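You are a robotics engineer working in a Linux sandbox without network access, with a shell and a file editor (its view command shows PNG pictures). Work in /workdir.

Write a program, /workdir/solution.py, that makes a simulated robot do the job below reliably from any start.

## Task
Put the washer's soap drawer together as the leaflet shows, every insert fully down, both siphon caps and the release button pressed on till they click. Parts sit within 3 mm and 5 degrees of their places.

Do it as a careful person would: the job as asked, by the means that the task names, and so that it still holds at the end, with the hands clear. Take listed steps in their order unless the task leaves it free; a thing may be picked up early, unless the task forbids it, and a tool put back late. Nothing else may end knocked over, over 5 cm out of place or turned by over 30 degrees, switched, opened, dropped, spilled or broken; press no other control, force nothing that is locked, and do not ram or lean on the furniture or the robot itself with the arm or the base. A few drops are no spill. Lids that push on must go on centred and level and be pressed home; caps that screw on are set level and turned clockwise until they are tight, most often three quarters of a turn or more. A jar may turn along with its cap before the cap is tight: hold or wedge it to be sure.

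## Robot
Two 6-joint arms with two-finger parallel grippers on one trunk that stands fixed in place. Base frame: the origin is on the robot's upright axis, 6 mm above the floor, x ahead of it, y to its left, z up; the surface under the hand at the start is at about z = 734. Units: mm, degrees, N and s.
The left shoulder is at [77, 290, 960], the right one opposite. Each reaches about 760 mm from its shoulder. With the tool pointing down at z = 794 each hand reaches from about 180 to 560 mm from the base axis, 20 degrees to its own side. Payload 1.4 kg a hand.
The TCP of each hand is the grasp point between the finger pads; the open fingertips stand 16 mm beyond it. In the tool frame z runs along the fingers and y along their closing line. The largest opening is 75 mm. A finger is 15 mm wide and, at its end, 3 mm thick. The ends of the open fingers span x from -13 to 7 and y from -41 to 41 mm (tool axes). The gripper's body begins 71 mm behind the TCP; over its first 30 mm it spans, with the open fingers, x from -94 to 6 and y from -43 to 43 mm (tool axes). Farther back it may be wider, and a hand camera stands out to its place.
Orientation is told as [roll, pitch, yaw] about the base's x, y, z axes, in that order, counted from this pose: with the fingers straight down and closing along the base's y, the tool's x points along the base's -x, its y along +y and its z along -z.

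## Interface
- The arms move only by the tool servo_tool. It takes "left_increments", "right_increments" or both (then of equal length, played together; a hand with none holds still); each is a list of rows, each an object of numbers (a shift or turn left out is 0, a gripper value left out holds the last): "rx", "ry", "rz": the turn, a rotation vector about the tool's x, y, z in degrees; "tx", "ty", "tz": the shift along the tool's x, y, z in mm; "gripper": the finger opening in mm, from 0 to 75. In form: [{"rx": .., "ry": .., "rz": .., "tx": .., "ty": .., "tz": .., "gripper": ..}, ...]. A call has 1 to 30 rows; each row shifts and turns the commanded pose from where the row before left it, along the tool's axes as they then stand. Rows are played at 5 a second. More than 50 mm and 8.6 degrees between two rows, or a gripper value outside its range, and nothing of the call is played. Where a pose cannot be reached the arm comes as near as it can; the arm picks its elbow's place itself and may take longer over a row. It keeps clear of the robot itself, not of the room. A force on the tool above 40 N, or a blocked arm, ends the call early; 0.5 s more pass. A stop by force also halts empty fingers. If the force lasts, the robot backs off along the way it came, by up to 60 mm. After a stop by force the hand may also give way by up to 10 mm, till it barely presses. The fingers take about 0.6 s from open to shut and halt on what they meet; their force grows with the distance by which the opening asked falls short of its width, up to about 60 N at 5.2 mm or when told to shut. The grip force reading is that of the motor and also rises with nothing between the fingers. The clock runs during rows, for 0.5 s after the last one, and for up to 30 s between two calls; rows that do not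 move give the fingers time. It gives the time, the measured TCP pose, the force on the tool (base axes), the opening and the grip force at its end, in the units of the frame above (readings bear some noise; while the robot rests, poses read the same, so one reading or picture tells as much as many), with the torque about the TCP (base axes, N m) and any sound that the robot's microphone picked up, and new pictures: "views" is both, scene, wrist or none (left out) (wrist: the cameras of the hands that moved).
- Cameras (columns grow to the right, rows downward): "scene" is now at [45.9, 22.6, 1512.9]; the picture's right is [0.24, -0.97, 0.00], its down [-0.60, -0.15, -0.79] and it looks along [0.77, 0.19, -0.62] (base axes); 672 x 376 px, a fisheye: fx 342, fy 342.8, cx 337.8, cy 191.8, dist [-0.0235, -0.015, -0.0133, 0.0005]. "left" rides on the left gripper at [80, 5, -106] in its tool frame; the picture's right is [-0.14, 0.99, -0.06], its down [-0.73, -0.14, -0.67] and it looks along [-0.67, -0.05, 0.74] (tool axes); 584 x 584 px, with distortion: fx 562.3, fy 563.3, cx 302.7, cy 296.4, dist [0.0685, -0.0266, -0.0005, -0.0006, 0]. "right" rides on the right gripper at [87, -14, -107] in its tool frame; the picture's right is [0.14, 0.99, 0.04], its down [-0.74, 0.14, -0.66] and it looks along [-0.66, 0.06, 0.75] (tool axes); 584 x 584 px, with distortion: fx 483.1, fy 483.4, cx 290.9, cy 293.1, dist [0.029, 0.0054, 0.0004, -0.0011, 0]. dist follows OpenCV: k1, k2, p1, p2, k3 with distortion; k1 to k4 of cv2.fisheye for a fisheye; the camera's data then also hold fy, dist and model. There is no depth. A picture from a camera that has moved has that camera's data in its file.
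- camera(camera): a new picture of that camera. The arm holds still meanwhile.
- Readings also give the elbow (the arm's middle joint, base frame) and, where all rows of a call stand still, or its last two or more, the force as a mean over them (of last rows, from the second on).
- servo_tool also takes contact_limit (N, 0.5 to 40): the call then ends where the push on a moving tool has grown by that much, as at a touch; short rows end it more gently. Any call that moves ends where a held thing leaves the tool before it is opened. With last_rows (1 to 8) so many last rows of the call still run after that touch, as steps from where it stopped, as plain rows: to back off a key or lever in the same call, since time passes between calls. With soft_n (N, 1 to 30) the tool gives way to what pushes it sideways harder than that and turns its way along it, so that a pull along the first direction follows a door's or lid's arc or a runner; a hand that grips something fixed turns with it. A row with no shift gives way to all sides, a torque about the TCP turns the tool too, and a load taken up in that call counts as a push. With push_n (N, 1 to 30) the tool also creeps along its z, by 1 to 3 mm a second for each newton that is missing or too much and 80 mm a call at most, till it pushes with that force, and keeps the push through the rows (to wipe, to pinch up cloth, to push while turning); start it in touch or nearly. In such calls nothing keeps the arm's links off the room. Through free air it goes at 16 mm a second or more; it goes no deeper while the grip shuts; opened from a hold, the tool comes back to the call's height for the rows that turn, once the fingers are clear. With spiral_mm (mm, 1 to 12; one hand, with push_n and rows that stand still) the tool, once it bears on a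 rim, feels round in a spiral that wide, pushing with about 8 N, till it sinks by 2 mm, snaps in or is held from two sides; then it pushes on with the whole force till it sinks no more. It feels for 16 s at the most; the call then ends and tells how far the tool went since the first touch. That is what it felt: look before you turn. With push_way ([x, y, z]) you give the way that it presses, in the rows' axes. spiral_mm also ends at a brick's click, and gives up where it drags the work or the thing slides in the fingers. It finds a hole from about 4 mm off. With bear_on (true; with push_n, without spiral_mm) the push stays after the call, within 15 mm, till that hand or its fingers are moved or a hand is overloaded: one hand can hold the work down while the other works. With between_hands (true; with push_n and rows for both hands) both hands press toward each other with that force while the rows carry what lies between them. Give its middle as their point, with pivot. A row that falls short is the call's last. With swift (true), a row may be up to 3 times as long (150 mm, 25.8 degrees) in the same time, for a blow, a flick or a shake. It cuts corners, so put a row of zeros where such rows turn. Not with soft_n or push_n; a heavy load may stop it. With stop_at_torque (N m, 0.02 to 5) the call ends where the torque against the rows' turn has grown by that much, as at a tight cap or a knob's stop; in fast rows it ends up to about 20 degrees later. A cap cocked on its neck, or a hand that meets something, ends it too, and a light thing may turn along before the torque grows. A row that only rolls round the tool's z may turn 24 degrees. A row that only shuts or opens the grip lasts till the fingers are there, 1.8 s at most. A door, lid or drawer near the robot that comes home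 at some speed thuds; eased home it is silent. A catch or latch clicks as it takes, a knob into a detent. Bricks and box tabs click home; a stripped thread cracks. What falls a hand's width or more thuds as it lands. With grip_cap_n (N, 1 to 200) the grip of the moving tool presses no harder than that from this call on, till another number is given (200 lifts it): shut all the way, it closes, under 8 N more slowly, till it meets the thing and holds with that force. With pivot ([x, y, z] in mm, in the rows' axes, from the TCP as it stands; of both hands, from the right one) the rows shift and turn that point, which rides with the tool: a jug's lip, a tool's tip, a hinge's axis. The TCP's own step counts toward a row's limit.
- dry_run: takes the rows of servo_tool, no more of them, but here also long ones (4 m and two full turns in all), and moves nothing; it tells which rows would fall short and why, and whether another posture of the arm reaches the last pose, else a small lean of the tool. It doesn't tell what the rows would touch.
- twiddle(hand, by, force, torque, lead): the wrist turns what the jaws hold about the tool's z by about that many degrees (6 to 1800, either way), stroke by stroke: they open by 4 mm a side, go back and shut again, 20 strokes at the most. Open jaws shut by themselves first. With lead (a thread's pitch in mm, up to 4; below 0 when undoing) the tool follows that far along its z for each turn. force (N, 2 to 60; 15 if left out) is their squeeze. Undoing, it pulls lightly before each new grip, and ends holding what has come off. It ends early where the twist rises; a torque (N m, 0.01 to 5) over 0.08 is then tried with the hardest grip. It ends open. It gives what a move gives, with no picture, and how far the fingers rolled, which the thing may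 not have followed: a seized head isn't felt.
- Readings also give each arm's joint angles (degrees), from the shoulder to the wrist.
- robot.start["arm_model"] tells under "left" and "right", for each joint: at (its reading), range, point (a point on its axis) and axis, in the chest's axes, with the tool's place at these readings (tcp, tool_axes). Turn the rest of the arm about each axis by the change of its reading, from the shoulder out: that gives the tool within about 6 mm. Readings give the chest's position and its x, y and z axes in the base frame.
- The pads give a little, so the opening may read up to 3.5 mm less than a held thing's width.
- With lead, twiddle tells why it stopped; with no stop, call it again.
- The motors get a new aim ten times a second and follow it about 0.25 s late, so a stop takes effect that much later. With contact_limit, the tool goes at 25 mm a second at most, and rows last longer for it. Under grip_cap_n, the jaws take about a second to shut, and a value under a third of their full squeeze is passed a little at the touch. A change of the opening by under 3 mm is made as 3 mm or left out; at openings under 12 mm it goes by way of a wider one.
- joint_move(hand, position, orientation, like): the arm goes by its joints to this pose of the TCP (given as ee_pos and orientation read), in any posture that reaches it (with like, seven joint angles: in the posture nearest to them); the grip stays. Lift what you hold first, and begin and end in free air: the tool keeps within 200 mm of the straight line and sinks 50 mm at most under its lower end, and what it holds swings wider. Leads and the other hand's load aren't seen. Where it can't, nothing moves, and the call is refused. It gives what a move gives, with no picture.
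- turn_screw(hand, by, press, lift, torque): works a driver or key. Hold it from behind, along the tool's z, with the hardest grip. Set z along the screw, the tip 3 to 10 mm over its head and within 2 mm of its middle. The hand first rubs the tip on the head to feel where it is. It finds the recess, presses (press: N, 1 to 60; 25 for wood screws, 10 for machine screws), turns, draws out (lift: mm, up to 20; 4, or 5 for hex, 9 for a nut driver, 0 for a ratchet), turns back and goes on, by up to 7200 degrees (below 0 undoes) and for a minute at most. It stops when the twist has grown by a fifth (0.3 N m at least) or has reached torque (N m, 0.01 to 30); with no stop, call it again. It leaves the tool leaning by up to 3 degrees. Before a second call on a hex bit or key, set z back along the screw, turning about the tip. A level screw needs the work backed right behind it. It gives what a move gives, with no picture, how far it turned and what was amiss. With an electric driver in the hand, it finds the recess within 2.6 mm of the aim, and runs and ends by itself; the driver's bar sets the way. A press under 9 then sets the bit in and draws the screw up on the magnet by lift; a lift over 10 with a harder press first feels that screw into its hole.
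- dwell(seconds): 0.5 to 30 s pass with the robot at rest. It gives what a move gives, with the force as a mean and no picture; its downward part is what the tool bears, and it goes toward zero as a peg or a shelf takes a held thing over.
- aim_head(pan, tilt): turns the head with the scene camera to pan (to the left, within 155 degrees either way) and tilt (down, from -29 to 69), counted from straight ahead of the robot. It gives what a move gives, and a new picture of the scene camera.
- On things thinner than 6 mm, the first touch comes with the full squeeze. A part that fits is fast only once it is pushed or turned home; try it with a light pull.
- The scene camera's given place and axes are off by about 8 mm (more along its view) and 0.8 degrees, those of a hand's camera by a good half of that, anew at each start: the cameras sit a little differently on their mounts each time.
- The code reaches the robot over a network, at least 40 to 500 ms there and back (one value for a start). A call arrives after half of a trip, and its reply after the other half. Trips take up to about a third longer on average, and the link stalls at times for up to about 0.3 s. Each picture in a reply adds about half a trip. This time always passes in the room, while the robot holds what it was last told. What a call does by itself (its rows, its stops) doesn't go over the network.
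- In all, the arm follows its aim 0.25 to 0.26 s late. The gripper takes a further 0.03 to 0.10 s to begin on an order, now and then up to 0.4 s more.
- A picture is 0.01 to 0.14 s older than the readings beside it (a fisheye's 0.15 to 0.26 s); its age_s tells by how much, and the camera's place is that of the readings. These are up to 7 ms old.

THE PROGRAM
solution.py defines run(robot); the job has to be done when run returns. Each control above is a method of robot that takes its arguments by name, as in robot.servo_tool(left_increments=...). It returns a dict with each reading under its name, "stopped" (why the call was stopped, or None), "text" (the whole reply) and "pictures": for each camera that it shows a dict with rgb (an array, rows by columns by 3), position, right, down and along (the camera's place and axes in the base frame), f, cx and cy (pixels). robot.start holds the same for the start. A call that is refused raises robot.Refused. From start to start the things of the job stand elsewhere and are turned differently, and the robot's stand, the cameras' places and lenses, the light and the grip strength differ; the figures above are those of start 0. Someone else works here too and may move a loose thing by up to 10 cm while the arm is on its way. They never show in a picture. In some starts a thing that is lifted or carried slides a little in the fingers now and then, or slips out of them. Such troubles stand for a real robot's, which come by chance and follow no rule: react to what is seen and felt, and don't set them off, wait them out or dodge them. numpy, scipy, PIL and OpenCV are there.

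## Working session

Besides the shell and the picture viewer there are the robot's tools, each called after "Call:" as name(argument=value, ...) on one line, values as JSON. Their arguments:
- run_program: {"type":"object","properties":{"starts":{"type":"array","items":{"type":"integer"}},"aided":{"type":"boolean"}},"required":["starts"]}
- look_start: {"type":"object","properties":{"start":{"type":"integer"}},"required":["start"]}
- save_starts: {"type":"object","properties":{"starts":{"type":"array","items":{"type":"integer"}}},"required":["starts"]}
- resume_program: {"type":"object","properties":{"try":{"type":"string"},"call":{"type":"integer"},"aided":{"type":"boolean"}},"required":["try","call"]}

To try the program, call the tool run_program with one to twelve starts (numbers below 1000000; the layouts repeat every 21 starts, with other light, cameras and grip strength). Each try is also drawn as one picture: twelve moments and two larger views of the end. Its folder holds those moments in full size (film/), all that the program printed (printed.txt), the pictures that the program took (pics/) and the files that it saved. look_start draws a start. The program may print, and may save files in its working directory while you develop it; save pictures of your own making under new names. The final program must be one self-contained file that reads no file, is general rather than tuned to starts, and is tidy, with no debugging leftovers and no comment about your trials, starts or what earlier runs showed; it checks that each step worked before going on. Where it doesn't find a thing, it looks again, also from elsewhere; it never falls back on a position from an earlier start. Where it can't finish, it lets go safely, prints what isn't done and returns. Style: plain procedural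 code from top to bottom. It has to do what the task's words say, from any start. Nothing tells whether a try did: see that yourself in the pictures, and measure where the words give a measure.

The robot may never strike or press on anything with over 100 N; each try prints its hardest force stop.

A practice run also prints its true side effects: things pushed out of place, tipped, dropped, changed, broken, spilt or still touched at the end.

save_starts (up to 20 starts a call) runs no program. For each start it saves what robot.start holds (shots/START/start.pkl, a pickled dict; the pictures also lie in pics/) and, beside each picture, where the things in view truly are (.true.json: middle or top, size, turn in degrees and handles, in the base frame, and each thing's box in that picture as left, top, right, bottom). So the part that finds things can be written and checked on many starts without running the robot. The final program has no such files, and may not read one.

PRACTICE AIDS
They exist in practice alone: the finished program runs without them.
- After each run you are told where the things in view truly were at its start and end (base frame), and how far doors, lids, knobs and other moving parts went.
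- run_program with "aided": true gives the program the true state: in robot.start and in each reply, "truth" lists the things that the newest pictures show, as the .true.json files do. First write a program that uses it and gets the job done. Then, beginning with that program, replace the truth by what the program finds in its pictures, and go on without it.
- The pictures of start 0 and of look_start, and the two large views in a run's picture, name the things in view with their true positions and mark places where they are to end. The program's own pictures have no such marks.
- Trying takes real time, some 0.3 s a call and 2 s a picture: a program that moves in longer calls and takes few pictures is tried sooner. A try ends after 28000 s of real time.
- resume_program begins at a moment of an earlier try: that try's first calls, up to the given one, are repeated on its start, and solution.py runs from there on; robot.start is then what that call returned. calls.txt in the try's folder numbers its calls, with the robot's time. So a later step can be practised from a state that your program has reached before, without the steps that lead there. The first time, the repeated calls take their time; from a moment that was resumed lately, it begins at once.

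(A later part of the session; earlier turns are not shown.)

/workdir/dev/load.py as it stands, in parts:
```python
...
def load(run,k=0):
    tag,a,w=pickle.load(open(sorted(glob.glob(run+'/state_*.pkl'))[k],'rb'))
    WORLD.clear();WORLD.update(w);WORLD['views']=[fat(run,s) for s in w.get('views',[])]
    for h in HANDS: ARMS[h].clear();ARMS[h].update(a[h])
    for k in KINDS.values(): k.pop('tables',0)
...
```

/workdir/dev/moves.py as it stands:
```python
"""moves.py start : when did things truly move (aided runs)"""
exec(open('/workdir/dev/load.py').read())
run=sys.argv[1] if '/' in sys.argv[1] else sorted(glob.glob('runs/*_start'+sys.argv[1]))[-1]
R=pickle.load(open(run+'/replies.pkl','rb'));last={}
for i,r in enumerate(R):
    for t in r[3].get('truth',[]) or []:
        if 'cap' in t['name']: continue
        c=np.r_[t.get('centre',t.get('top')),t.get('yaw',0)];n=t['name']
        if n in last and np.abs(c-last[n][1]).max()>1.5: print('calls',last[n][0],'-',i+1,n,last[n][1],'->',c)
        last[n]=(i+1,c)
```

```bash
cd /workdir && cat src/a_kin.py; cat dev/joints.py; cat dev/p1.py
```

```text
import re

import cv2
import numpy as np
from scipy import ndimage
from scipy.spatial.transform import Rotation

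# ---------------------------------------------------------------------------
# Poses (4 x 4 matrices; mm and degrees) and the arms' kinematics
# ---------------------------------------------------------------------------
X, Y, Z = np.eye(3)
HANDS = ("left", "right")
SIDE = {"left": 1.0, "right": -1.0}
DOWN = np.diag([-1.0, 1.0, -1.0])
JOINT_LOW = np.array([-140.0, -88.0, 2.0, -88.0, -88.0, -118.0])
JOINT_HIGH = np.array([140.0, 118.0, 175.0, 88.0, 88.0, 118.0])
WRIST_IN_TOOL = np.array([-44.0, 0.0, -166.3])
inv = np.linalg.inv
norm = np.linalg.norm


def unit(v):
    v = np.asarray(v, float)
    return v / np.maximum(norm(v, axis=-1, keepdims=True), 1e-12)


def turn(vector):
    """Rotation matrix of a rotation vector in degrees."""
    return cv2.Rodrigues(np.radians(np.asarray(vector, float)))[0]


def turn_vector(rotation):
    return Rotation.from_matrix(rotation[:3, :3]).as_rotvec(degrees=True)


def angle_between(a, b):
    return float(np.degrees(np.arccos(np.clip(unit(a) @ unit(b), -1, 1))))


def turn_onto(a, b):
    """The smallest rotation that takes direction a to direction b."""
    axis = np.cross(a, b)
    if norm(axis) < 1e-9:
        axis = np.cross(a, X if abs(unit(a)[0]) < 0.9 else Y)
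    return turn(unit(axis) * angle_between(a, b))


def pose(position=(0, 0, 0), rotation=None):
    result = np.eye(4)
    result[:3, 3] = position
    if rotation is not None:
        result[:3, :3] = rotation
    return result


def apply(transform, points):
    return np.asarray(points, float) @ transform[:3, :3].T + transform[:3, 3]


def shifted(transform, vector):
    return pose(vector) @ transform


def forward(hand, q):
    """Tool pose for six joint angles, each counted about the base's own axes."""
    heading = turn(Z * q[0])
    upper = heading @ turn(Y * q[1])
    fore = heading @ turn(Y * (q[1] + q[2] - 90))
    wrist = heading @ turn(Y * (q[1] + q[2] + q[3] - 180))
    rotation = wrist @ turn(X * q[4]) @ turn(Z * q[5]) @ DOWN
    position = (np.array([60, 300 * SIDE[hand], 960]) + heading @ (20, 0, 0) + upper @ (0, 0, 264)
                + fore @ (245, 0, 60) + wrist @ (0, 0, -74) - rotation @ WRIST_IN_TOOL)
    return pose(position, rotation)


def inverse(hand, tools):
    """Joint angles for one tool pose or a stack of them; NaN beyond the arm's length."""
    rotation = tools[..., :3, :3]
    w = tools[..., :3, 3] + rotation @ WRIST_IN_TOOL - (60, 300 * SIDE[hand], 960)
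    heading = np.arctan2(w[..., 1], w[..., 0])
    c, s = np.cos(heading)[..., None], np.sin(heading)[..., None]
    m = rotation @ DOWN
    ahead, left, up = c * m[..., 0, :] + s * m[..., 1, :], c * m[..., 1, :] - s * m[..., 0, :], m[..., 2, :]
    pitch = np.arctan2(ahead[..., 2], up[..., 2])
    sway = -np.arcsin(np.clip(left[..., 2], -1, 1))
    roll = np.arctan2(left[..., 0], left[..., 1])
    out = np.hypot(w[..., 0], w[..., 1]) - 20 + 74 * np.sin(pitch)
    high = w[..., 2] + 74 * np.cos(pitch)
    fore = np.hypot(245, 60)
    cosine = (out ** 2 + high ** 2 - 264 ** 2 - fore ** 2) / (2 * 264 * fore)
    bend = np.arccos(np.where(np.abs(cosine) <= 1, cosine, np.nan))
    shoulder = np.arctan2(out, high) - np.arctan2(fore * np.sin(bend), 264 + fore * np.cos(bend))
    elbow = bend + np.arctan2(60, 245)
    return np.degrees(np.stack([heading, shoulder, elbow, pitch + np.pi - shoulder - elbow, sway, roll], -1))


def read_pose(reply, hand):
    rotation = Rotation.from_euler("xyz", reply[hand + "_orientation"], degrees=True).as_matrix()
    return pose(reply[hand + "_ee_pos"], rotation @ DOWN)


def jacobian(hand, q):
    """Shift (mm) and turn (degrees) of the tool for one degree of each joint."""
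    here = forward(hand, q)
    columns = []
    for step in np.eye(6) * 0.01:
        there = forward(hand, q + step)
        columns.append(np.r_[there[:3, 3] - here[:3, 3], turn_vector(there @ inv(here))] / 0.01)
    return np.array(columns).T


exec(open('/workdir/dev/load.py').read())
run=sys.argv[1] if '/' in sys.argv[1] else sorted(glob.glob('runs/*_start'+sys.argv[1]))[-1];h=sys.argv[2]
R=pickle.load(open(run+'/replies.pkl','rb'));last=None
f=lambda v,n=2:' '.join('%5.*f'%(n,x) for x in v)
for i,(n,aim,k,r) in enumerate(R,1):
    if h+'_ee_pos' not in r: continue
    q=inverse(h,read_pose(r,h))
    if int(sys.argv[3])<=i<=int(sys.argv[4]): print(i,'cmd',f(aim[h]-last),'| moved',f(q-last),'| F',f(r[h+'_ft_force'],1))
    last=q
exec(open('/workdir/dev/v.py').read())
NAME={'cap':'blue siphon cap','button':'orange release button','divider':'grey divider','gate':'green liquid gate','grille':'blue grille','strainer':'yellow strainer','panel':'front panel'}
def tpose(t,kind):
    S=KINDS[kind]['shape'];R=turn(Z*t['yaw'])@turn(Y*(t['tilt'] if t['tilt']>80 else 0))
    return pose(t['centre'],R)@pose(-(S['points'].min(0)+S['points'].max(0))/2)
def tl(T): return '%+3.0f'%(np.degrees(np.arcsin(T[2,0])))
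def setup(s):
    T=[t for c in ['scene','left','right'] for t in json.load(open(f'shots/{s}/pics/000_{c}.true.json'))['things']]
    T=list({tuple(t['centre']):t for t in T}.values());d=[t for t in T if t['name']=='soap drawer']
    if not d: return
    D=pose(d[0]['centre'],turn(Z*d[0]['yaw']))@pose((-11.5,0,-24));WORLD.update(drawer=D,board=D,leaflet=D@pose((100,230,-12),turn(X*-25)))
    WORLD['parts']=[{'kind':k,'pose':tpose(t,k)} for k in NAME for t in T if t['name']==NAME[k]]
    st=pickle.load(open(f'shots/{s}/start.pkl','rb'))
    for h in HANDS: ARMS[h].update(offsets=np.zeros(6),mount=inv(read_pose(st,h))@make_view(st['pictures'][h])['pose'])
    return 1
if __name__=='__main__':
  for s in map(int,sys.argv[1:]):
    if not setup(s): continue
    print('==',s)
    for step in STEPS:
        ps=[p for p in WORLD['parts'] if p['kind']==step['kind'] and 'done' not in p]
        if not ps: continue
        p=ps[0];out=[];t=time.time()
        for k in range(5):
            m=plan_move(p,step);G=grip_table('left',p['kind'])
            if m is None: out.append('NONE');break
            out.append('%s c%.1f w%d o%d %s>%s e%.0f'%(m['hand'][0],m['cost'],G[1][m['grip']],m['opening'],tl(m['start']@G[0][m['grip']]),tl(m['target']@G[0][m['grip']]),inverse(m['hand'],m['target']@G[0][m['grip']])[2]))
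            P=m['target']
            if not m['final']:
                zt=P[:3,2];zt=np.sign(zt[2])*Z if abs(zt[2])>.7 else unit(zt*(1,1,0));S=KINDS[p['kind']]['shape']
                P=resting(S,apply(P,S['points'].mean(0)),turn_onto(P[:3,2],zt)@P[:3,:3])
            p['pose']=P
            if m['final']:break
        p['done']=1;p['pose']=WORLD['drawer']@pose(step['seat']);print('  ',step['kind'],' | '.join(out),'%.1fs'%(time.time()-t))
```

```bash
cd /workdir && python - <<'E'
import pickle
R=pickle.load(open('runs/017_start0/replies.pkl','rb'))
for i in (473,474,475,476,537,538,539,879,880):
    r=R[i-1][3];print(i,r['left_finger_gap'],r['left_finger_force'],r['left_ee_pos'],r['left_ft_force'],[l for l in r['text'].splitlines() if not l.startswith(('left_','right_','chest','time','head'))])
E
python dev/moves.py 0 | head -40; python dev/joints.py 0 left 470 477
```

```text
473 13.3 59.9 [442.4, 120.0, 871.0] [-1.5, 0.6, 0.8] ["left joints allow a turn about the tool's z of: [150.0, -90.0]"]
474 13.3 60.0 [444.5, 119.1, 892.8] [-4.5, 2.7, -2.4] ["left joints allow a turn about the tool's z of: [150.0, -90.0]"]
475 0.0 44.7 [439.9, 120.0, 885.3] [0.0, -0.2, -0.3] ["left joints allow a turn about the tool's z of: [150.0, -90.0]", 'stopped in row 8 (left hand): the held thing left the tool; the commanded pose is now the measured one']
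476 0.0 45.2 [440.9, 120.1, 957.1] [5.4, -2.1, 1.5] ["left joints allow a turn about the tool's z of: [150.0, -90.0]"]
537 22.6 60.1 [403.1, 137.4, 762.4] [0.2, 0.0, -0.9] ["left joints allow a turn about the tool's z of: [220.0, -20.0]"]
538 0.0 46.1 [404.2, 137.1, 783.0] [-0.2, 0.4, -0.4] ["left joints allow a turn about the tool's z of: [220.0, -20.0]", 'stopped in row 7 (left hand): the held thing left the tool; the commanded pose is now the measured one']
539 0.0 46.3 [406.1, 137.1, 854.5] [1.1, 0.3, -2.7] ["left joints allow a turn about the tool's z of: [220.0, -20.0]"]
879 53.2 59.8 [286.5, 16.7, 800.8] [-1.0, 0.0, -2.2] ["left joints allow a turn about the tool's z of: [40.0, -200.0]"]
880 0.0 41.9 [286.3, 140.0, 775.2] [-0.7, 0.2, -0.7] ["left joints allow a turn about the tool's z of: [80.0, -160.0]", 'stopped in row 17 (left hand): the held thing left the tool; the commanded pose is now the measured one']
calls 39 - 40 front panel [520. 338. 779. 139.] -> [517. 337. 789. 139.]
calls 40 - 41 front panel [517. 337. 789. 139.] -> [515. 337. 813. 139.]
calls 41 - 42 front panel [515. 337. 813. 139.] -> [283. -35. 838. -43.]
calls 42 - 43 front panel [283. -35. 838. -43.] -> [283. -36. 784. -44.]
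calls 44 - 45 front panel [283. -36. 784. -44.] -> [279. -39. 767. -44.]
calls 68 - 69 front panel [280. -39. 767. -43.] -> [277. -36. 783. -43.]
calls 69 - 70 front panel [277. -36. 783. -43.] -> [276. -34. 810. -43.]
calls 70 - 71 front panel [276. -34. 810. -43.] -> [447. 122. 849. -86.]
calls 74 - 75 front panel [447. 122. 849. -86.] -> [449. 119. 838. -86.]
calls 80 - 81 front panel [447. 117. 839. -87.] -> [445. 118. 829. -86.]
calls 106 - 107 front panel [445. 118. 829. -86.] -> [446. 117. 846. -86.]
calls 107 - 108 front panel [446. 117. 846. -86.] -> [443. 121. 836. -86.]
calls 111 - 112 front panel [443. 121. 836. -86.] -> [446. 119. 832. -86.]
calls 115 - 116 front panel [447. 118. 831. -86.] -> [448. 116. 832. -86.]
calls 117 - 118 front panel [447. 116. 832. -86.] -> [444. 116. 832. -86.]
calls 118 - 119 front panel [444. 116. 832. -86.] -> [446. 117. 832. -86.]
calls 120 - 121 front panel [445. 116. 832. -87.] -> [445. 116. 828. -87.]
calls 129 - 130 front panel [445. 117. 829. -87.] -> [443. 122. 829. -87.]
calls 136 - 137 front panel [444. 121. 829. -87.] -> [448. 119. 825. -87.]
calls 142 - 143 front panel [448. 119. 825. -87.] -> [450. 118. 840. -87.]
calls 143 - 144 front panel [450. 118. 840. -87.] -> [445. 120. 840. -86.]
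calls 147 - 148 front panel [445. 120. 840. -86.] -> [448. 120. 835. -86.]
calls 149 - 150 front panel [448. 119. 835. -86.] -> [447. 117. 835. -86.]
calls 152 - 153 front panel [447. 117. 835. -86.] -> [446. 118. 829. -86.]
calls 169 - 170 front panel [446. 117. 829. -86.] -> [441. 119. 830. -86.]
calls 176 - 177 front panel [441. 119. 830. -86.] -> [445. 118. 829. -86.]
calls 186 - 187 front panel [446. 118. 830. -86.] -> [449. 117. 846. -86.]
calls 187 - 188 front panel [449. 117. 846. -86.] -> [445. 120. 840. -86.]
calls 191 - 192 front panel [445. 120. 840. -86.] -> [447. 118. 837. -85.]
calls 193 - 194 front panel [447. 117. 837. -85.] -> [447. 115. 837. -85.]
calls 199 - 200 front panel [448. 115. 837. -86.] -> [447. 115. 832. -86.]
calls 200 - 201 front panel [447. 115. 832. -86.] -> [446. 116. 828. -86.]
calls 208 - 209 front panel [445. 116. 829. -86.] -> [425. 130. 821. -87.]
calls 209 - 210 front panel [425. 130. 821. -87.] -> [426. 130. 813. -87.]
calls 211 - 212 front panel [426. 130. 813. -87.] -> [427. 130. 827. -87.]
calls 212 - 213 front panel [427. 130. 827. -87.] -> [429. 129. 835. -87.]
calls 214 - 215 front panel [430. 129. 835. -87.] -> [279. -32. 791. 136.]
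calls 216 - 217 front panel [279. -32. 791. 136.] -> [281. -33. 767. 136.]
calls 236 - 237 front panel [282. -31. 767. 136.] -> [280. -28. 783. 136.]
calls 237 - 238 front panel [280. -28. 783. 136.] -> [280. -27. 809. 136.]
470 cmd -0.01  1.32  0.24 -0.79  0.47  0.09 | moved  0.08  0.17 -0.31 -0.09  0.23 -0.07 | F  -3.5   1.7   0.1
471 cmd -0.01  1.67  0.24 -0.78  0.46  0.09 | moved  0.06 -0.14  0.25 -0.25 -0.05  0.04 | F  -4.5   1.8   1.8
472 cmd -0.01  2.02  0.24 -0.77  0.46  0.09 | moved -0.02  0.05 -0.05  0.04  0.09  0.02 | F  -7.0   3.0   3.3
473 cmd -0.01 -0.57 -0.02 -0.04  0.11  0.07 | moved  0.03 -0.02 -0.19  0.30 -0.04 -0.04 | F  -1.5   0.6   0.8
474 cmd -0.01 -0.52 -5.27  5.04  0.11  0.07 | moved -0.03  0.15 -5.37  4.69  0.04 -0.05 | F  -4.5   2.7  -2.4
475 cmd  0.54 -1.14  3.84 -2.74 -1.02 -0.54 | moved  0.10 -2.13  5.64 -3.74 -0.71 -0.59 | F   0.0  -0.2  -0.3
476 cmd -0.01 -11.18  0.13  1.47  0.11  0.07 | moved  0.06 -9.68 -0.70  2.01  0.03  0.08 | F   5.4  -2.1   1.5
477 cmd -0.07 -1.50  0.82 -0.53  0.08 -0.00 | moved  0.03  0.10 -0.09  0.08 -0.04 -0.03 | F   0.1   0.7  -0.5
```

```bash
cd /workdir && cat dev/ed.py dev/v.py; ls shots | tr '\n' ' '; cp -r src /tmp/src_bak3; cat src/f_look.py
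```

```text
import re
def sub(f,a,b,n=1):
    p='/workdir/src/'+f;s=open(p).read()
    assert s.count(a)>=1,(f,a)
    assert n!=1 or s.count(a)==1,(f,a,s.count(a))
    open(p,'w').write(s.replace(a,b))
def func(f,name,text):
    p='/workdir/src/'+f;s=open(p).read()
    m=re.search(r'^def '+name+r'\(.*?(?=^\S|\Z)',s,re.S|re.M);assert m,name
    open(p,'w').write(s[:m.start()]+(text.strip('\n')+'\n\n\n' if text.strip() else '')+s[m.end():])
import sys,os,time;sys.path.insert(0,'/workdir/dev')
from lib import *
for f in sorted(glob.glob('/workdir/src/*.py')): exec(compile(open(f).read(),f,'exec'))
def draw(view,items,scale=1,crop=None,flip=True):
    im=bright(np.clip(view['rgb'],0,255));im=cv2.resize(im,None,fx=scale,fy=scale,interpolation=cv2.INTER_CUBIC)
    allp=[]
    for k,(shape,place) in enumerate(items):
        own,_=outline(shape,apply(inv(place),view['pose'][:3,3]));P=apply(place,own);px=project(view,P);ok=in_sight(view,P)
        px=(px+.5)*scale-.5;allp.append(px)
        for p in px[ok]: cv2.circle(im,tuple((p*16).round().astype(int)),14 if scale>1 else 8,[(255,0,0),(0,255,0),(255,255,0),(255,0,255),(0,255,255)][k%5],-1,cv2.LINE_AA,4)
    if crop:
        c=np.clip((allp[0].min(0)+allp[0].max(0))/2-crop/2,0,np.array(im.shape[1::-1])-crop).astype(int);im=im[c[1]:c[1]+crop,c[0]:c[0]+crop]
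    return np.ascontiguousarray(im[::-1,::-1] if flip and not view['fisheye'] else im)
def rectify(view,T,o,u,v,w,h,s=5,grid=10):
    a,b=np.meshgrid(np.arange(w*s)/s,np.arange(h*s)/s)
    uv=project(view,apply(T,np.array(o)+a[...,None]*u+b[...,None]*v)).astype(np.float32)
    im=cv2.remap(view['raw'] if 'raw' in view else view['rgb'],uv,None,cv2.INTER_CUBIC).astype(float)
    im=np.clip((im-np.percentile(im,1))*255/(np.percentile(im,99.7)-np.percentile(im,1)),0,255).astype(np.uint8)
    im[::grid*s,::s]=(255,0,0);im[::s,::grid*s]=(255,0,0)
    return im
0 1 10 11 12 13 14 15 16 17 18 19 2 20 21 22 3 4 42 5 6 7 8 9 # ---------------------------------------------------------------------------
# Looking, and learning the arms' and cameras' errors from the drawer
# ---------------------------------------------------------------------------
GAZE = unit((-0.48, 0, 0.88))


def finger_edges(gap):
    """The sharp edges of both fingers as a shape in the tool frame."""
    shape = {"boxes": np.zeros((0, 6)), "rounds": np.zeros((0, 5)), "insets": np.zeros((0, 3))}
    lines = [(np.add(ends, (0, gap / 2, 0)) * (1, side, 1), count) for side in (1, -1) for *ends, count in (
        ((-8.1, 0, 15), (-46.6, 1.98, -30), 40), ((6, 3.23, 15), (6, 6.95, -6), 14), ((6, 0, 16), (-3, 0, 16), 6),
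        ((6, 8.34, -12), (6, 20.05, -40), 20), ((6, -0.44, 15), (6, 2.79, -40), 20))]
    shape["points"] = np.vstack([np.linspace(*ends, count + 2)[1:-1] for ends, count in lines])
    shape["tangents"] = np.vstack([np.tile(unit(ends[1] - ends[0]), (count, 1)) for ends, count in lines])
    return shape


def hand_blocks(gap):
    """Eight-cornered blocks that make up the fingers and the body of a hand, in its tool frame."""
    levels = np.r_[np.arange(16, -40, -4), -48, -68]
    backs = np.interp(-levels, (-16, 33, 48), (-7.5, -50, -95))
    thicknesses = np.interp(-levels, (-16, 6, 20, 48), (3.2, 7, 13, 27))
    slices = np.array([[(x, gap / 2 + y, z) for x in (back, 6) for y in (0, thickness)]
                       for z, back, thickness in zip(levels, backs, thicknesses)])
    finger = np.concatenate([slices[:-1], slices[1:]], 1)
    return np.vstack([finger, finger * (1, -1, 1), [[(x, y, z) for x in (-95, -12) for y in (-52, 52) for z in (-54, -95)]]])


def mask_arms(view, own=None):
    """Note where the arms hide the scene in a view."""
    cube = np.array([(x, y, z) for x in (-1, 1) for y in (-1, 1) for z in (-1, 1)])
    blocks = []
    for hand in HANDS:
        blocks += list(apply(tool_now(hand), hand_blocks(ARMS[hand]["gap"])))
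        if hand != own:
            blocks += [ball[:3] + cube * ball[3] for ball in balls_at(hand, ARMS[hand]["q"]) if ball[3] > 20]
    local = apply(inv(view["pose"]), blocks)
    nearest = norm(local, axis=-1).min(1)
    hidden = np.full(view["range"].shape, FAR, np.float32)
    for index in np.argsort(-nearest):
        if local[index, :, 2].min() > 10:
            cv2.fillConvexPoly(hidden, cv2.convexHull(project(view, blocks[index]).astype(np.int32)), nearest[index])
    view["range"] = np.minimum(view["range"], cv2.erode(hidden, np.ones((7, 7), np.uint8)))


def hand_view(robot, hand):
    view = make_view(robot.camera(camera=hand)["pictures"][hand])
    view.update(camera=hand, q=ARMS[hand]["q"], gap=ARMS[hand]["gap"], pose=tool_now(hand) @ ARMS[hand]["mount"])
    mask_arms(view, hand)
    return view


def view_joints(hand, target, azimuths, distance, elevation=58, lowest=95, avoid=None):
    """Joint angles from which a hand's camera sees the target about as wished, and how far they miss the wish."""
    tools, costs = [], []
    for azimuth in range(0, 360, 15):
        askew = np.abs((azimuth - np.array(azimuths) + 180) % 360 - 180).min()
        for slope in range(26, 90, 8):
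            rotation = turn(Z * azimuth) @ turn(Y * (slope - 61)) @ DOWN
            for away in distance + np.arange(0, 300, 25):
                tools.append(pose(target - rotation @ (ARMS[hand]["mount"][:3, 3] + GAZE * away), rotation))
                costs.append((askew / 25) ** 2 + ((slope - elevation) / 16) ** 2 + ((away - distance) / 70) ** 2)
    costs = np.array(costs) + posture_cost(hand, np.array(tools))
    for index in np.argsort(costs)[:np.isfinite(costs).sum()]:
        balls = arm_balls(hand, inverse(hand, tools[index]))
        if ((balls @ (0, 0, 1, -1)).min() > WORLD["board"][2, 3] + lowest
                and (avoid is None or ball_gap(balls, avoid) > 45) and clearances(balls, obstacles_besides()).min() > 25):
            return joints_for(hand, tools[index]), costs[index]
    return None, np.inf


def look_at(robot, hand, target, azimuths, distance, elevation=58, lowest=95):
    travel(robot, hand, view_joints(hand, target, azimuths, distance, elevation, lowest)[0], WIDE_OPEN)
    return hand_view(robot, hand)


def search_about(view, shape, place, radius, roll):
    """Fit a shape whose pose is known within about the radius (mm) and the roll (degrees)."""
    right, down, along = view["pose"][:3, :3].T
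    seen = apply(place, shape["points"])
    seen = seen[in_sight(view, seen)]
    pivot = seen.mean(0) if len(seen) else place[:3, 3]
    pixel = norm(pivot - view["pose"][:3, 3]) / view["focal"][0]
    shifts, guesses = shift_grid(radius, 2.5 * pixel, right, down), [(9.0, place)]
    for angle in np.linspace(-roll, roll, 2 * int(roll / 1.5) + 1):
        for depth in np.arange(-int(radius / 16), int(radius / 16) + 1) * 8:
            guess = nudged(place, np.r_[along * depth, along * angle], pivot)
            scores = score_shifts(view, shape, guess, shifts, 4, 300)
            guesses.append((scores.max(), shifted(guess, shifts[scores.argmax()])))
    guesses.sort(key=lambda guess: -guess[0])
    belief = trust([radius / 2] * 3 + [max(roll / 2, 0.7)] * 3)
    fits = [fit_edges([view], shape, guess, belief, (6, 4, 3, 2, 1.5), expected=place, pivot=pivot) for _, guess in guesses[:5]]
    return max(fits, key=lambda fit: fit["score"])


def find_station(view):
    """The drawer on its board in a view of the head: the best fit over all places and turns within reach."""
    shifts, guesses = shift_grid(330, 9), []
    for yaw in range(-126, -50, 4):
        guess = pose((470, -40, 750), turn(Z * yaw))
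        scores = score_shifts(view, STATION, guess, shifts, 5, 260)
        guesses.append((scores.max(), shifted(guess, shifts[scores.argmax()])))
    guesses.sort(key=lambda guess: -guess[0])
    fits = [fit_edges([view], STATION, guess, trust([20, 20, 15, 1, 1, 5]), (5, 4, 3, 2, 2, 1.5)) for _, guess in guesses[:6]]
    return max(fits, key=lambda fit: fit["score"])


def find_leaflet(view):
    shifts, guesses = shift_grid(220, 5), []
    for yaw in range(-30, 31, 3):
        guess = WORLD["board"] @ pose((80, 230, -BOARD_THICKNESS), turn(Z * yaw) @ turn(X * -LEAFLET_LEAN))
        scores = score_shifts(view, LEAFLET, guess, shifts, 4)
        guesses.append((scores.max(), shifted(guess, shifts[scores.argmax()])))
    guesses.sort(key=lambda guess: -guess[0])
    fits = [fit_edges([view], LEAFLET, guess, trust([10, 10, 0.5, 1, 4, 3])) for _, guess in guesses[:4]]
    return max(fits, key=lambda fit: fit["score"])


def fit_fingers(hand, views):
    """Find the camera's true place on the hand from the fingers in its pictures."""
    arm, shape = ARMS[hand], finger_edges(views[0]["gap"])
    views = [dict(view, pose=arm["given mount"], blur=None, range=np.full_like(view["range"], FAR)) for view in views]
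    right, down, along = arm["given mount"][:3, :3].T
    shifts = np.vstack([shift_grid(15, 0.6, right, down) + along * depth for depth in np.arange(-14, 15, 2)])
    scores = sum(score_shifts(view, shape, np.eye(4), shifts, 3, 70) for view in views[:2])
    fit = fit_edges(views, shape, pose(shifts[scores.argmax()]), trust(ERROR_SPREADS[12:18]), expected=np.eye(4))
    if fit["score"] > 0.5:
        arm["fingers"] = {"mount": inv(fit["pose"]) @ arm["given mount"], "pivot": fit["pivot"],
                          "weights": root_information(fit, [0.2] * 3 + [0.2] * 3)}
        arm["mount"] = arm["fingers"]["mount"]


def root_information(fit, floor):
    """Weights for the misses of a fitted pose, which is never better than the floor (mm and degrees)."""
    spread = inv(fit["information"] + 1e-4 * np.eye(6)) + np.diag(np.square(floor))
    return np.linalg.cholesky(inv((spread + spread.T) / 2)).T


def mount_with(hand, errors):
    given = ARMS[hand]["given mount"]
    return nudged(given, errors[12:18], given[:3, 3])


def calibration_misses(values, hand):
    """Weighted misses of what a hand's camera saw, for the drawer's place (four values) and the arm's errors."""
    drawer, errors = pose(values[:3], turn(Z * values[3])), values[4:]
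    mount, misses = mount_with(hand, errors), [errors / ERROR_SPREADS]
    if "fingers" in ARMS[hand]:
        seen = ARMS[hand]["fingers"]
        misses.append(seen["weights"] @ difference(mount, seen["mount"], seen["pivot"]))
    for seen in WORLD["sightings"]:
        if seen["hand"] == hand:
            place = model_tool(hand, seen["q"], errors, seen["torques"]) @ mount @ seen["drawer"]
            misses.append(seen["weights"] @ difference(place, drawer, seen["pivot"]))
    return np.concatenate(misses)


def calibrate():
    """Find the drawer's true pose and both arms' errors from all sightings so far."""
    values = np.concatenate([WORLD["station"]] + [ARMS[hand]["errors"] for hand in HANDS])
    own = {"left": np.arange(28), "right": np.r_[:4, 28:52]}
    for _ in range(2):
        information, pull = np.zeros((52, 52)), np.zeros(52)
        information[:4, :4] = np.diag(1 / np.square([12, 12, 12, 1.0]))
        pull[:4] = information[:4, :4] @ (WORLD["station by head"] - values[:4])
        for hand, some in own.items():
            misses = calibration_misses(values[some], hand)
            slopes = np.array([calibration_misses(values[some] + step, hand) - misses for step in np.eye(28) * 0.01]) / 0.01
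            information[np.ix_(some, some)] += slopes @ slopes.T
            pull[some] -= slopes @ misses
        values = values + np.linalg.solve(information, pull)
    drawer = pose(values[:3], turn(Z * values[3]))
    WORLD.update(station=values[:4], leaflet=drawer @ inv(WORLD["board"]) @ WORLD["leaflet"], board=drawer, drawer=drawer)
    for hand, some in own.items():
        errors = values[some[4:]]
        sag = errors[6:12] * weight_torques(hand, np.array([0, 50, 65, 55, 0, 0]))
        ARMS[hand].update(errors=errors, offsets=errors[:6] - sag, mount=mount_with(hand, errors))


def head_view(robot):
    """A view of the head, for which the arms must be parked, and the board's pose as it has it."""
    for pan in (-8, 15, -30):
        view = dict(make_view(robot.aim_head(pan=pan, tilt=54)["pictures"]["scene"]), camera="scene")
        mask_arms(view)
        fit = find_station(view)
        if fit["score"] > 0.35:
            return view, fit["pose"]
    raise Trouble("the drawer is not to be seen")


def azimuth_of(direction):
    return float(np.degrees(np.arctan2(direction[1], direction[0])))


def get_bearings(robot):
    """Park the arms and find the drawer and the leaflet with the head."""
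    note_readings(robot.start)
    for hand in HANDS:
        view = dict(make_view(robot.start["pictures"][hand]), gap=ARMS[hand]["gap"])
        mount = inv(read_pose(robot.start, hand)) @ view["pose"]
        ARMS[hand].update({"given mount": mount}, mount=mount, errors=np.zeros(24), offsets=np.zeros(6),
                          leads=FIRST_LEADS.copy(), held=None, mend=(np.zeros(3), np.zeros(6)))
        fit_fingers(hand, [view])
        jump(robot, hand, forward(hand, parked(hand)))
    view, board = head_view(robot)
    station = np.r_[board[:3, 3], azimuth_of(board[:3, 0])]
    WORLD.update({"station by head": station}, station=station, board=board, drawer=board)
    WORLD.update(leaflet=find_leaflet(view)["pose"], views=[dict(view, board=inv(view["pose"]) @ board)])
    calibrate()


def overview(robot):
    """Park the arms and look with the head. If the board has moved, all on it has moved along."""
    for hand in HANDS:
        travel(robot, hand, parked(hand))
    view, board = head_view(robot)
    change = np.r_[board[:3, 3], azimuth_of(board[:3, 0])] - WORLD["station by head"]
    log("overview", change)
    if norm(change[:2]) > 4 or abs(change[3]) > 1:
        move = nudged(np.eye(4), np.r_[change[:2], 0, 0, 0, change[3]], WORLD["board"][:3, 3])
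        for part in others_than(None):
            if ground_height(part["pose"][:3, 3]) > WORLD["board"][2, 3] - 1:
                part["pose"] = move @ part["pose"]
        WORLD.update({"station by head": WORLD["station by head"] + change},
                     board=move @ WORLD["board"], drawer=move @ WORLD["drawer"])
    return dict(view, pose=WORLD["board"] @ inv(board) @ view["pose"])


# Views over the whole board: hand, target in the drawer's frame, azimuth, distance, elevation.
TOUR = [("right", (10, 0), 20, 360, 55), ("right", (0, 30), 90, 300, 55), ("right", (0, 100), 50, 330, 75),
        ("right", (50, 10), -40, 270, 62), ("right", (260, 100), -20, 360, 60), ("right", (270, -60), -30, 360, 65),
        ("right", (220, 0), 100, 360, 45),
        ("left", (-30, 0), -30, 360, 55), ("left", (-60, 20), -95, 290, 62), ("left", (-210, 30), -85, 360, 50),
        ("left", (-250, 50), -10, 360, 58), ("left", (-260, 30), 75, 340, 55)]


def survey(robot):
    """Look over the board with both hands, and calibrate them on the way."""
    for hand in HANDS:
        views = []
        for _, target, azimuth, distance, elevation in (stop for stop in TOUR if stop[0] == hand):
            known = sum(seen["hand"] == hand for seen in WORLD["sightings"])
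            view = look_at(robot, hand, apply(WORLD["board"], (*target, 25)), [azimuth], distance, elevation, 95 if known else 130)
            fit = search_about(view, STATION, WORLD["board"], *((60, 9), (24, 3), (12, 1.5))[min(known, 2)])
            views.append(view)
            log("tour", hand, target, round(fit["score"], 2), fit["count"], difference(fit["pose"], WORLD["board"], fit["pivot"]))
            if fit["score"] > 0.5 and fit["count"] > 120:
                WORLD["sightings"].append({"hand": hand, "q": view["q"], "torques": weight_torques(hand, view["q"]),
                                           "drawer": inv(view["pose"]) @ fit["pose"], "pivot": fit["pivot"],
                                           "weights": root_information(fit, [0.7] * 3 + [0.15] * 3)})
                calibrate()
        if sum(seen["hand"] == hand for seen in WORLD["sightings"]) < 2:
            raise Trouble(f"the {hand} hand's camera does not find the drawer")
        fit_fingers(hand, views)
        WORLD["views"] += views
        travel(robot, hand, parked(hand))
    calibrate()
    for view in WORLD["views"]:
        hand = view["camera"]
        view["pose"] = true_tool(hand, view["q"]) @ ARMS[hand]["mount"] if hand in HANDS else WORLD["board"] @ inv(view["board"])
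```

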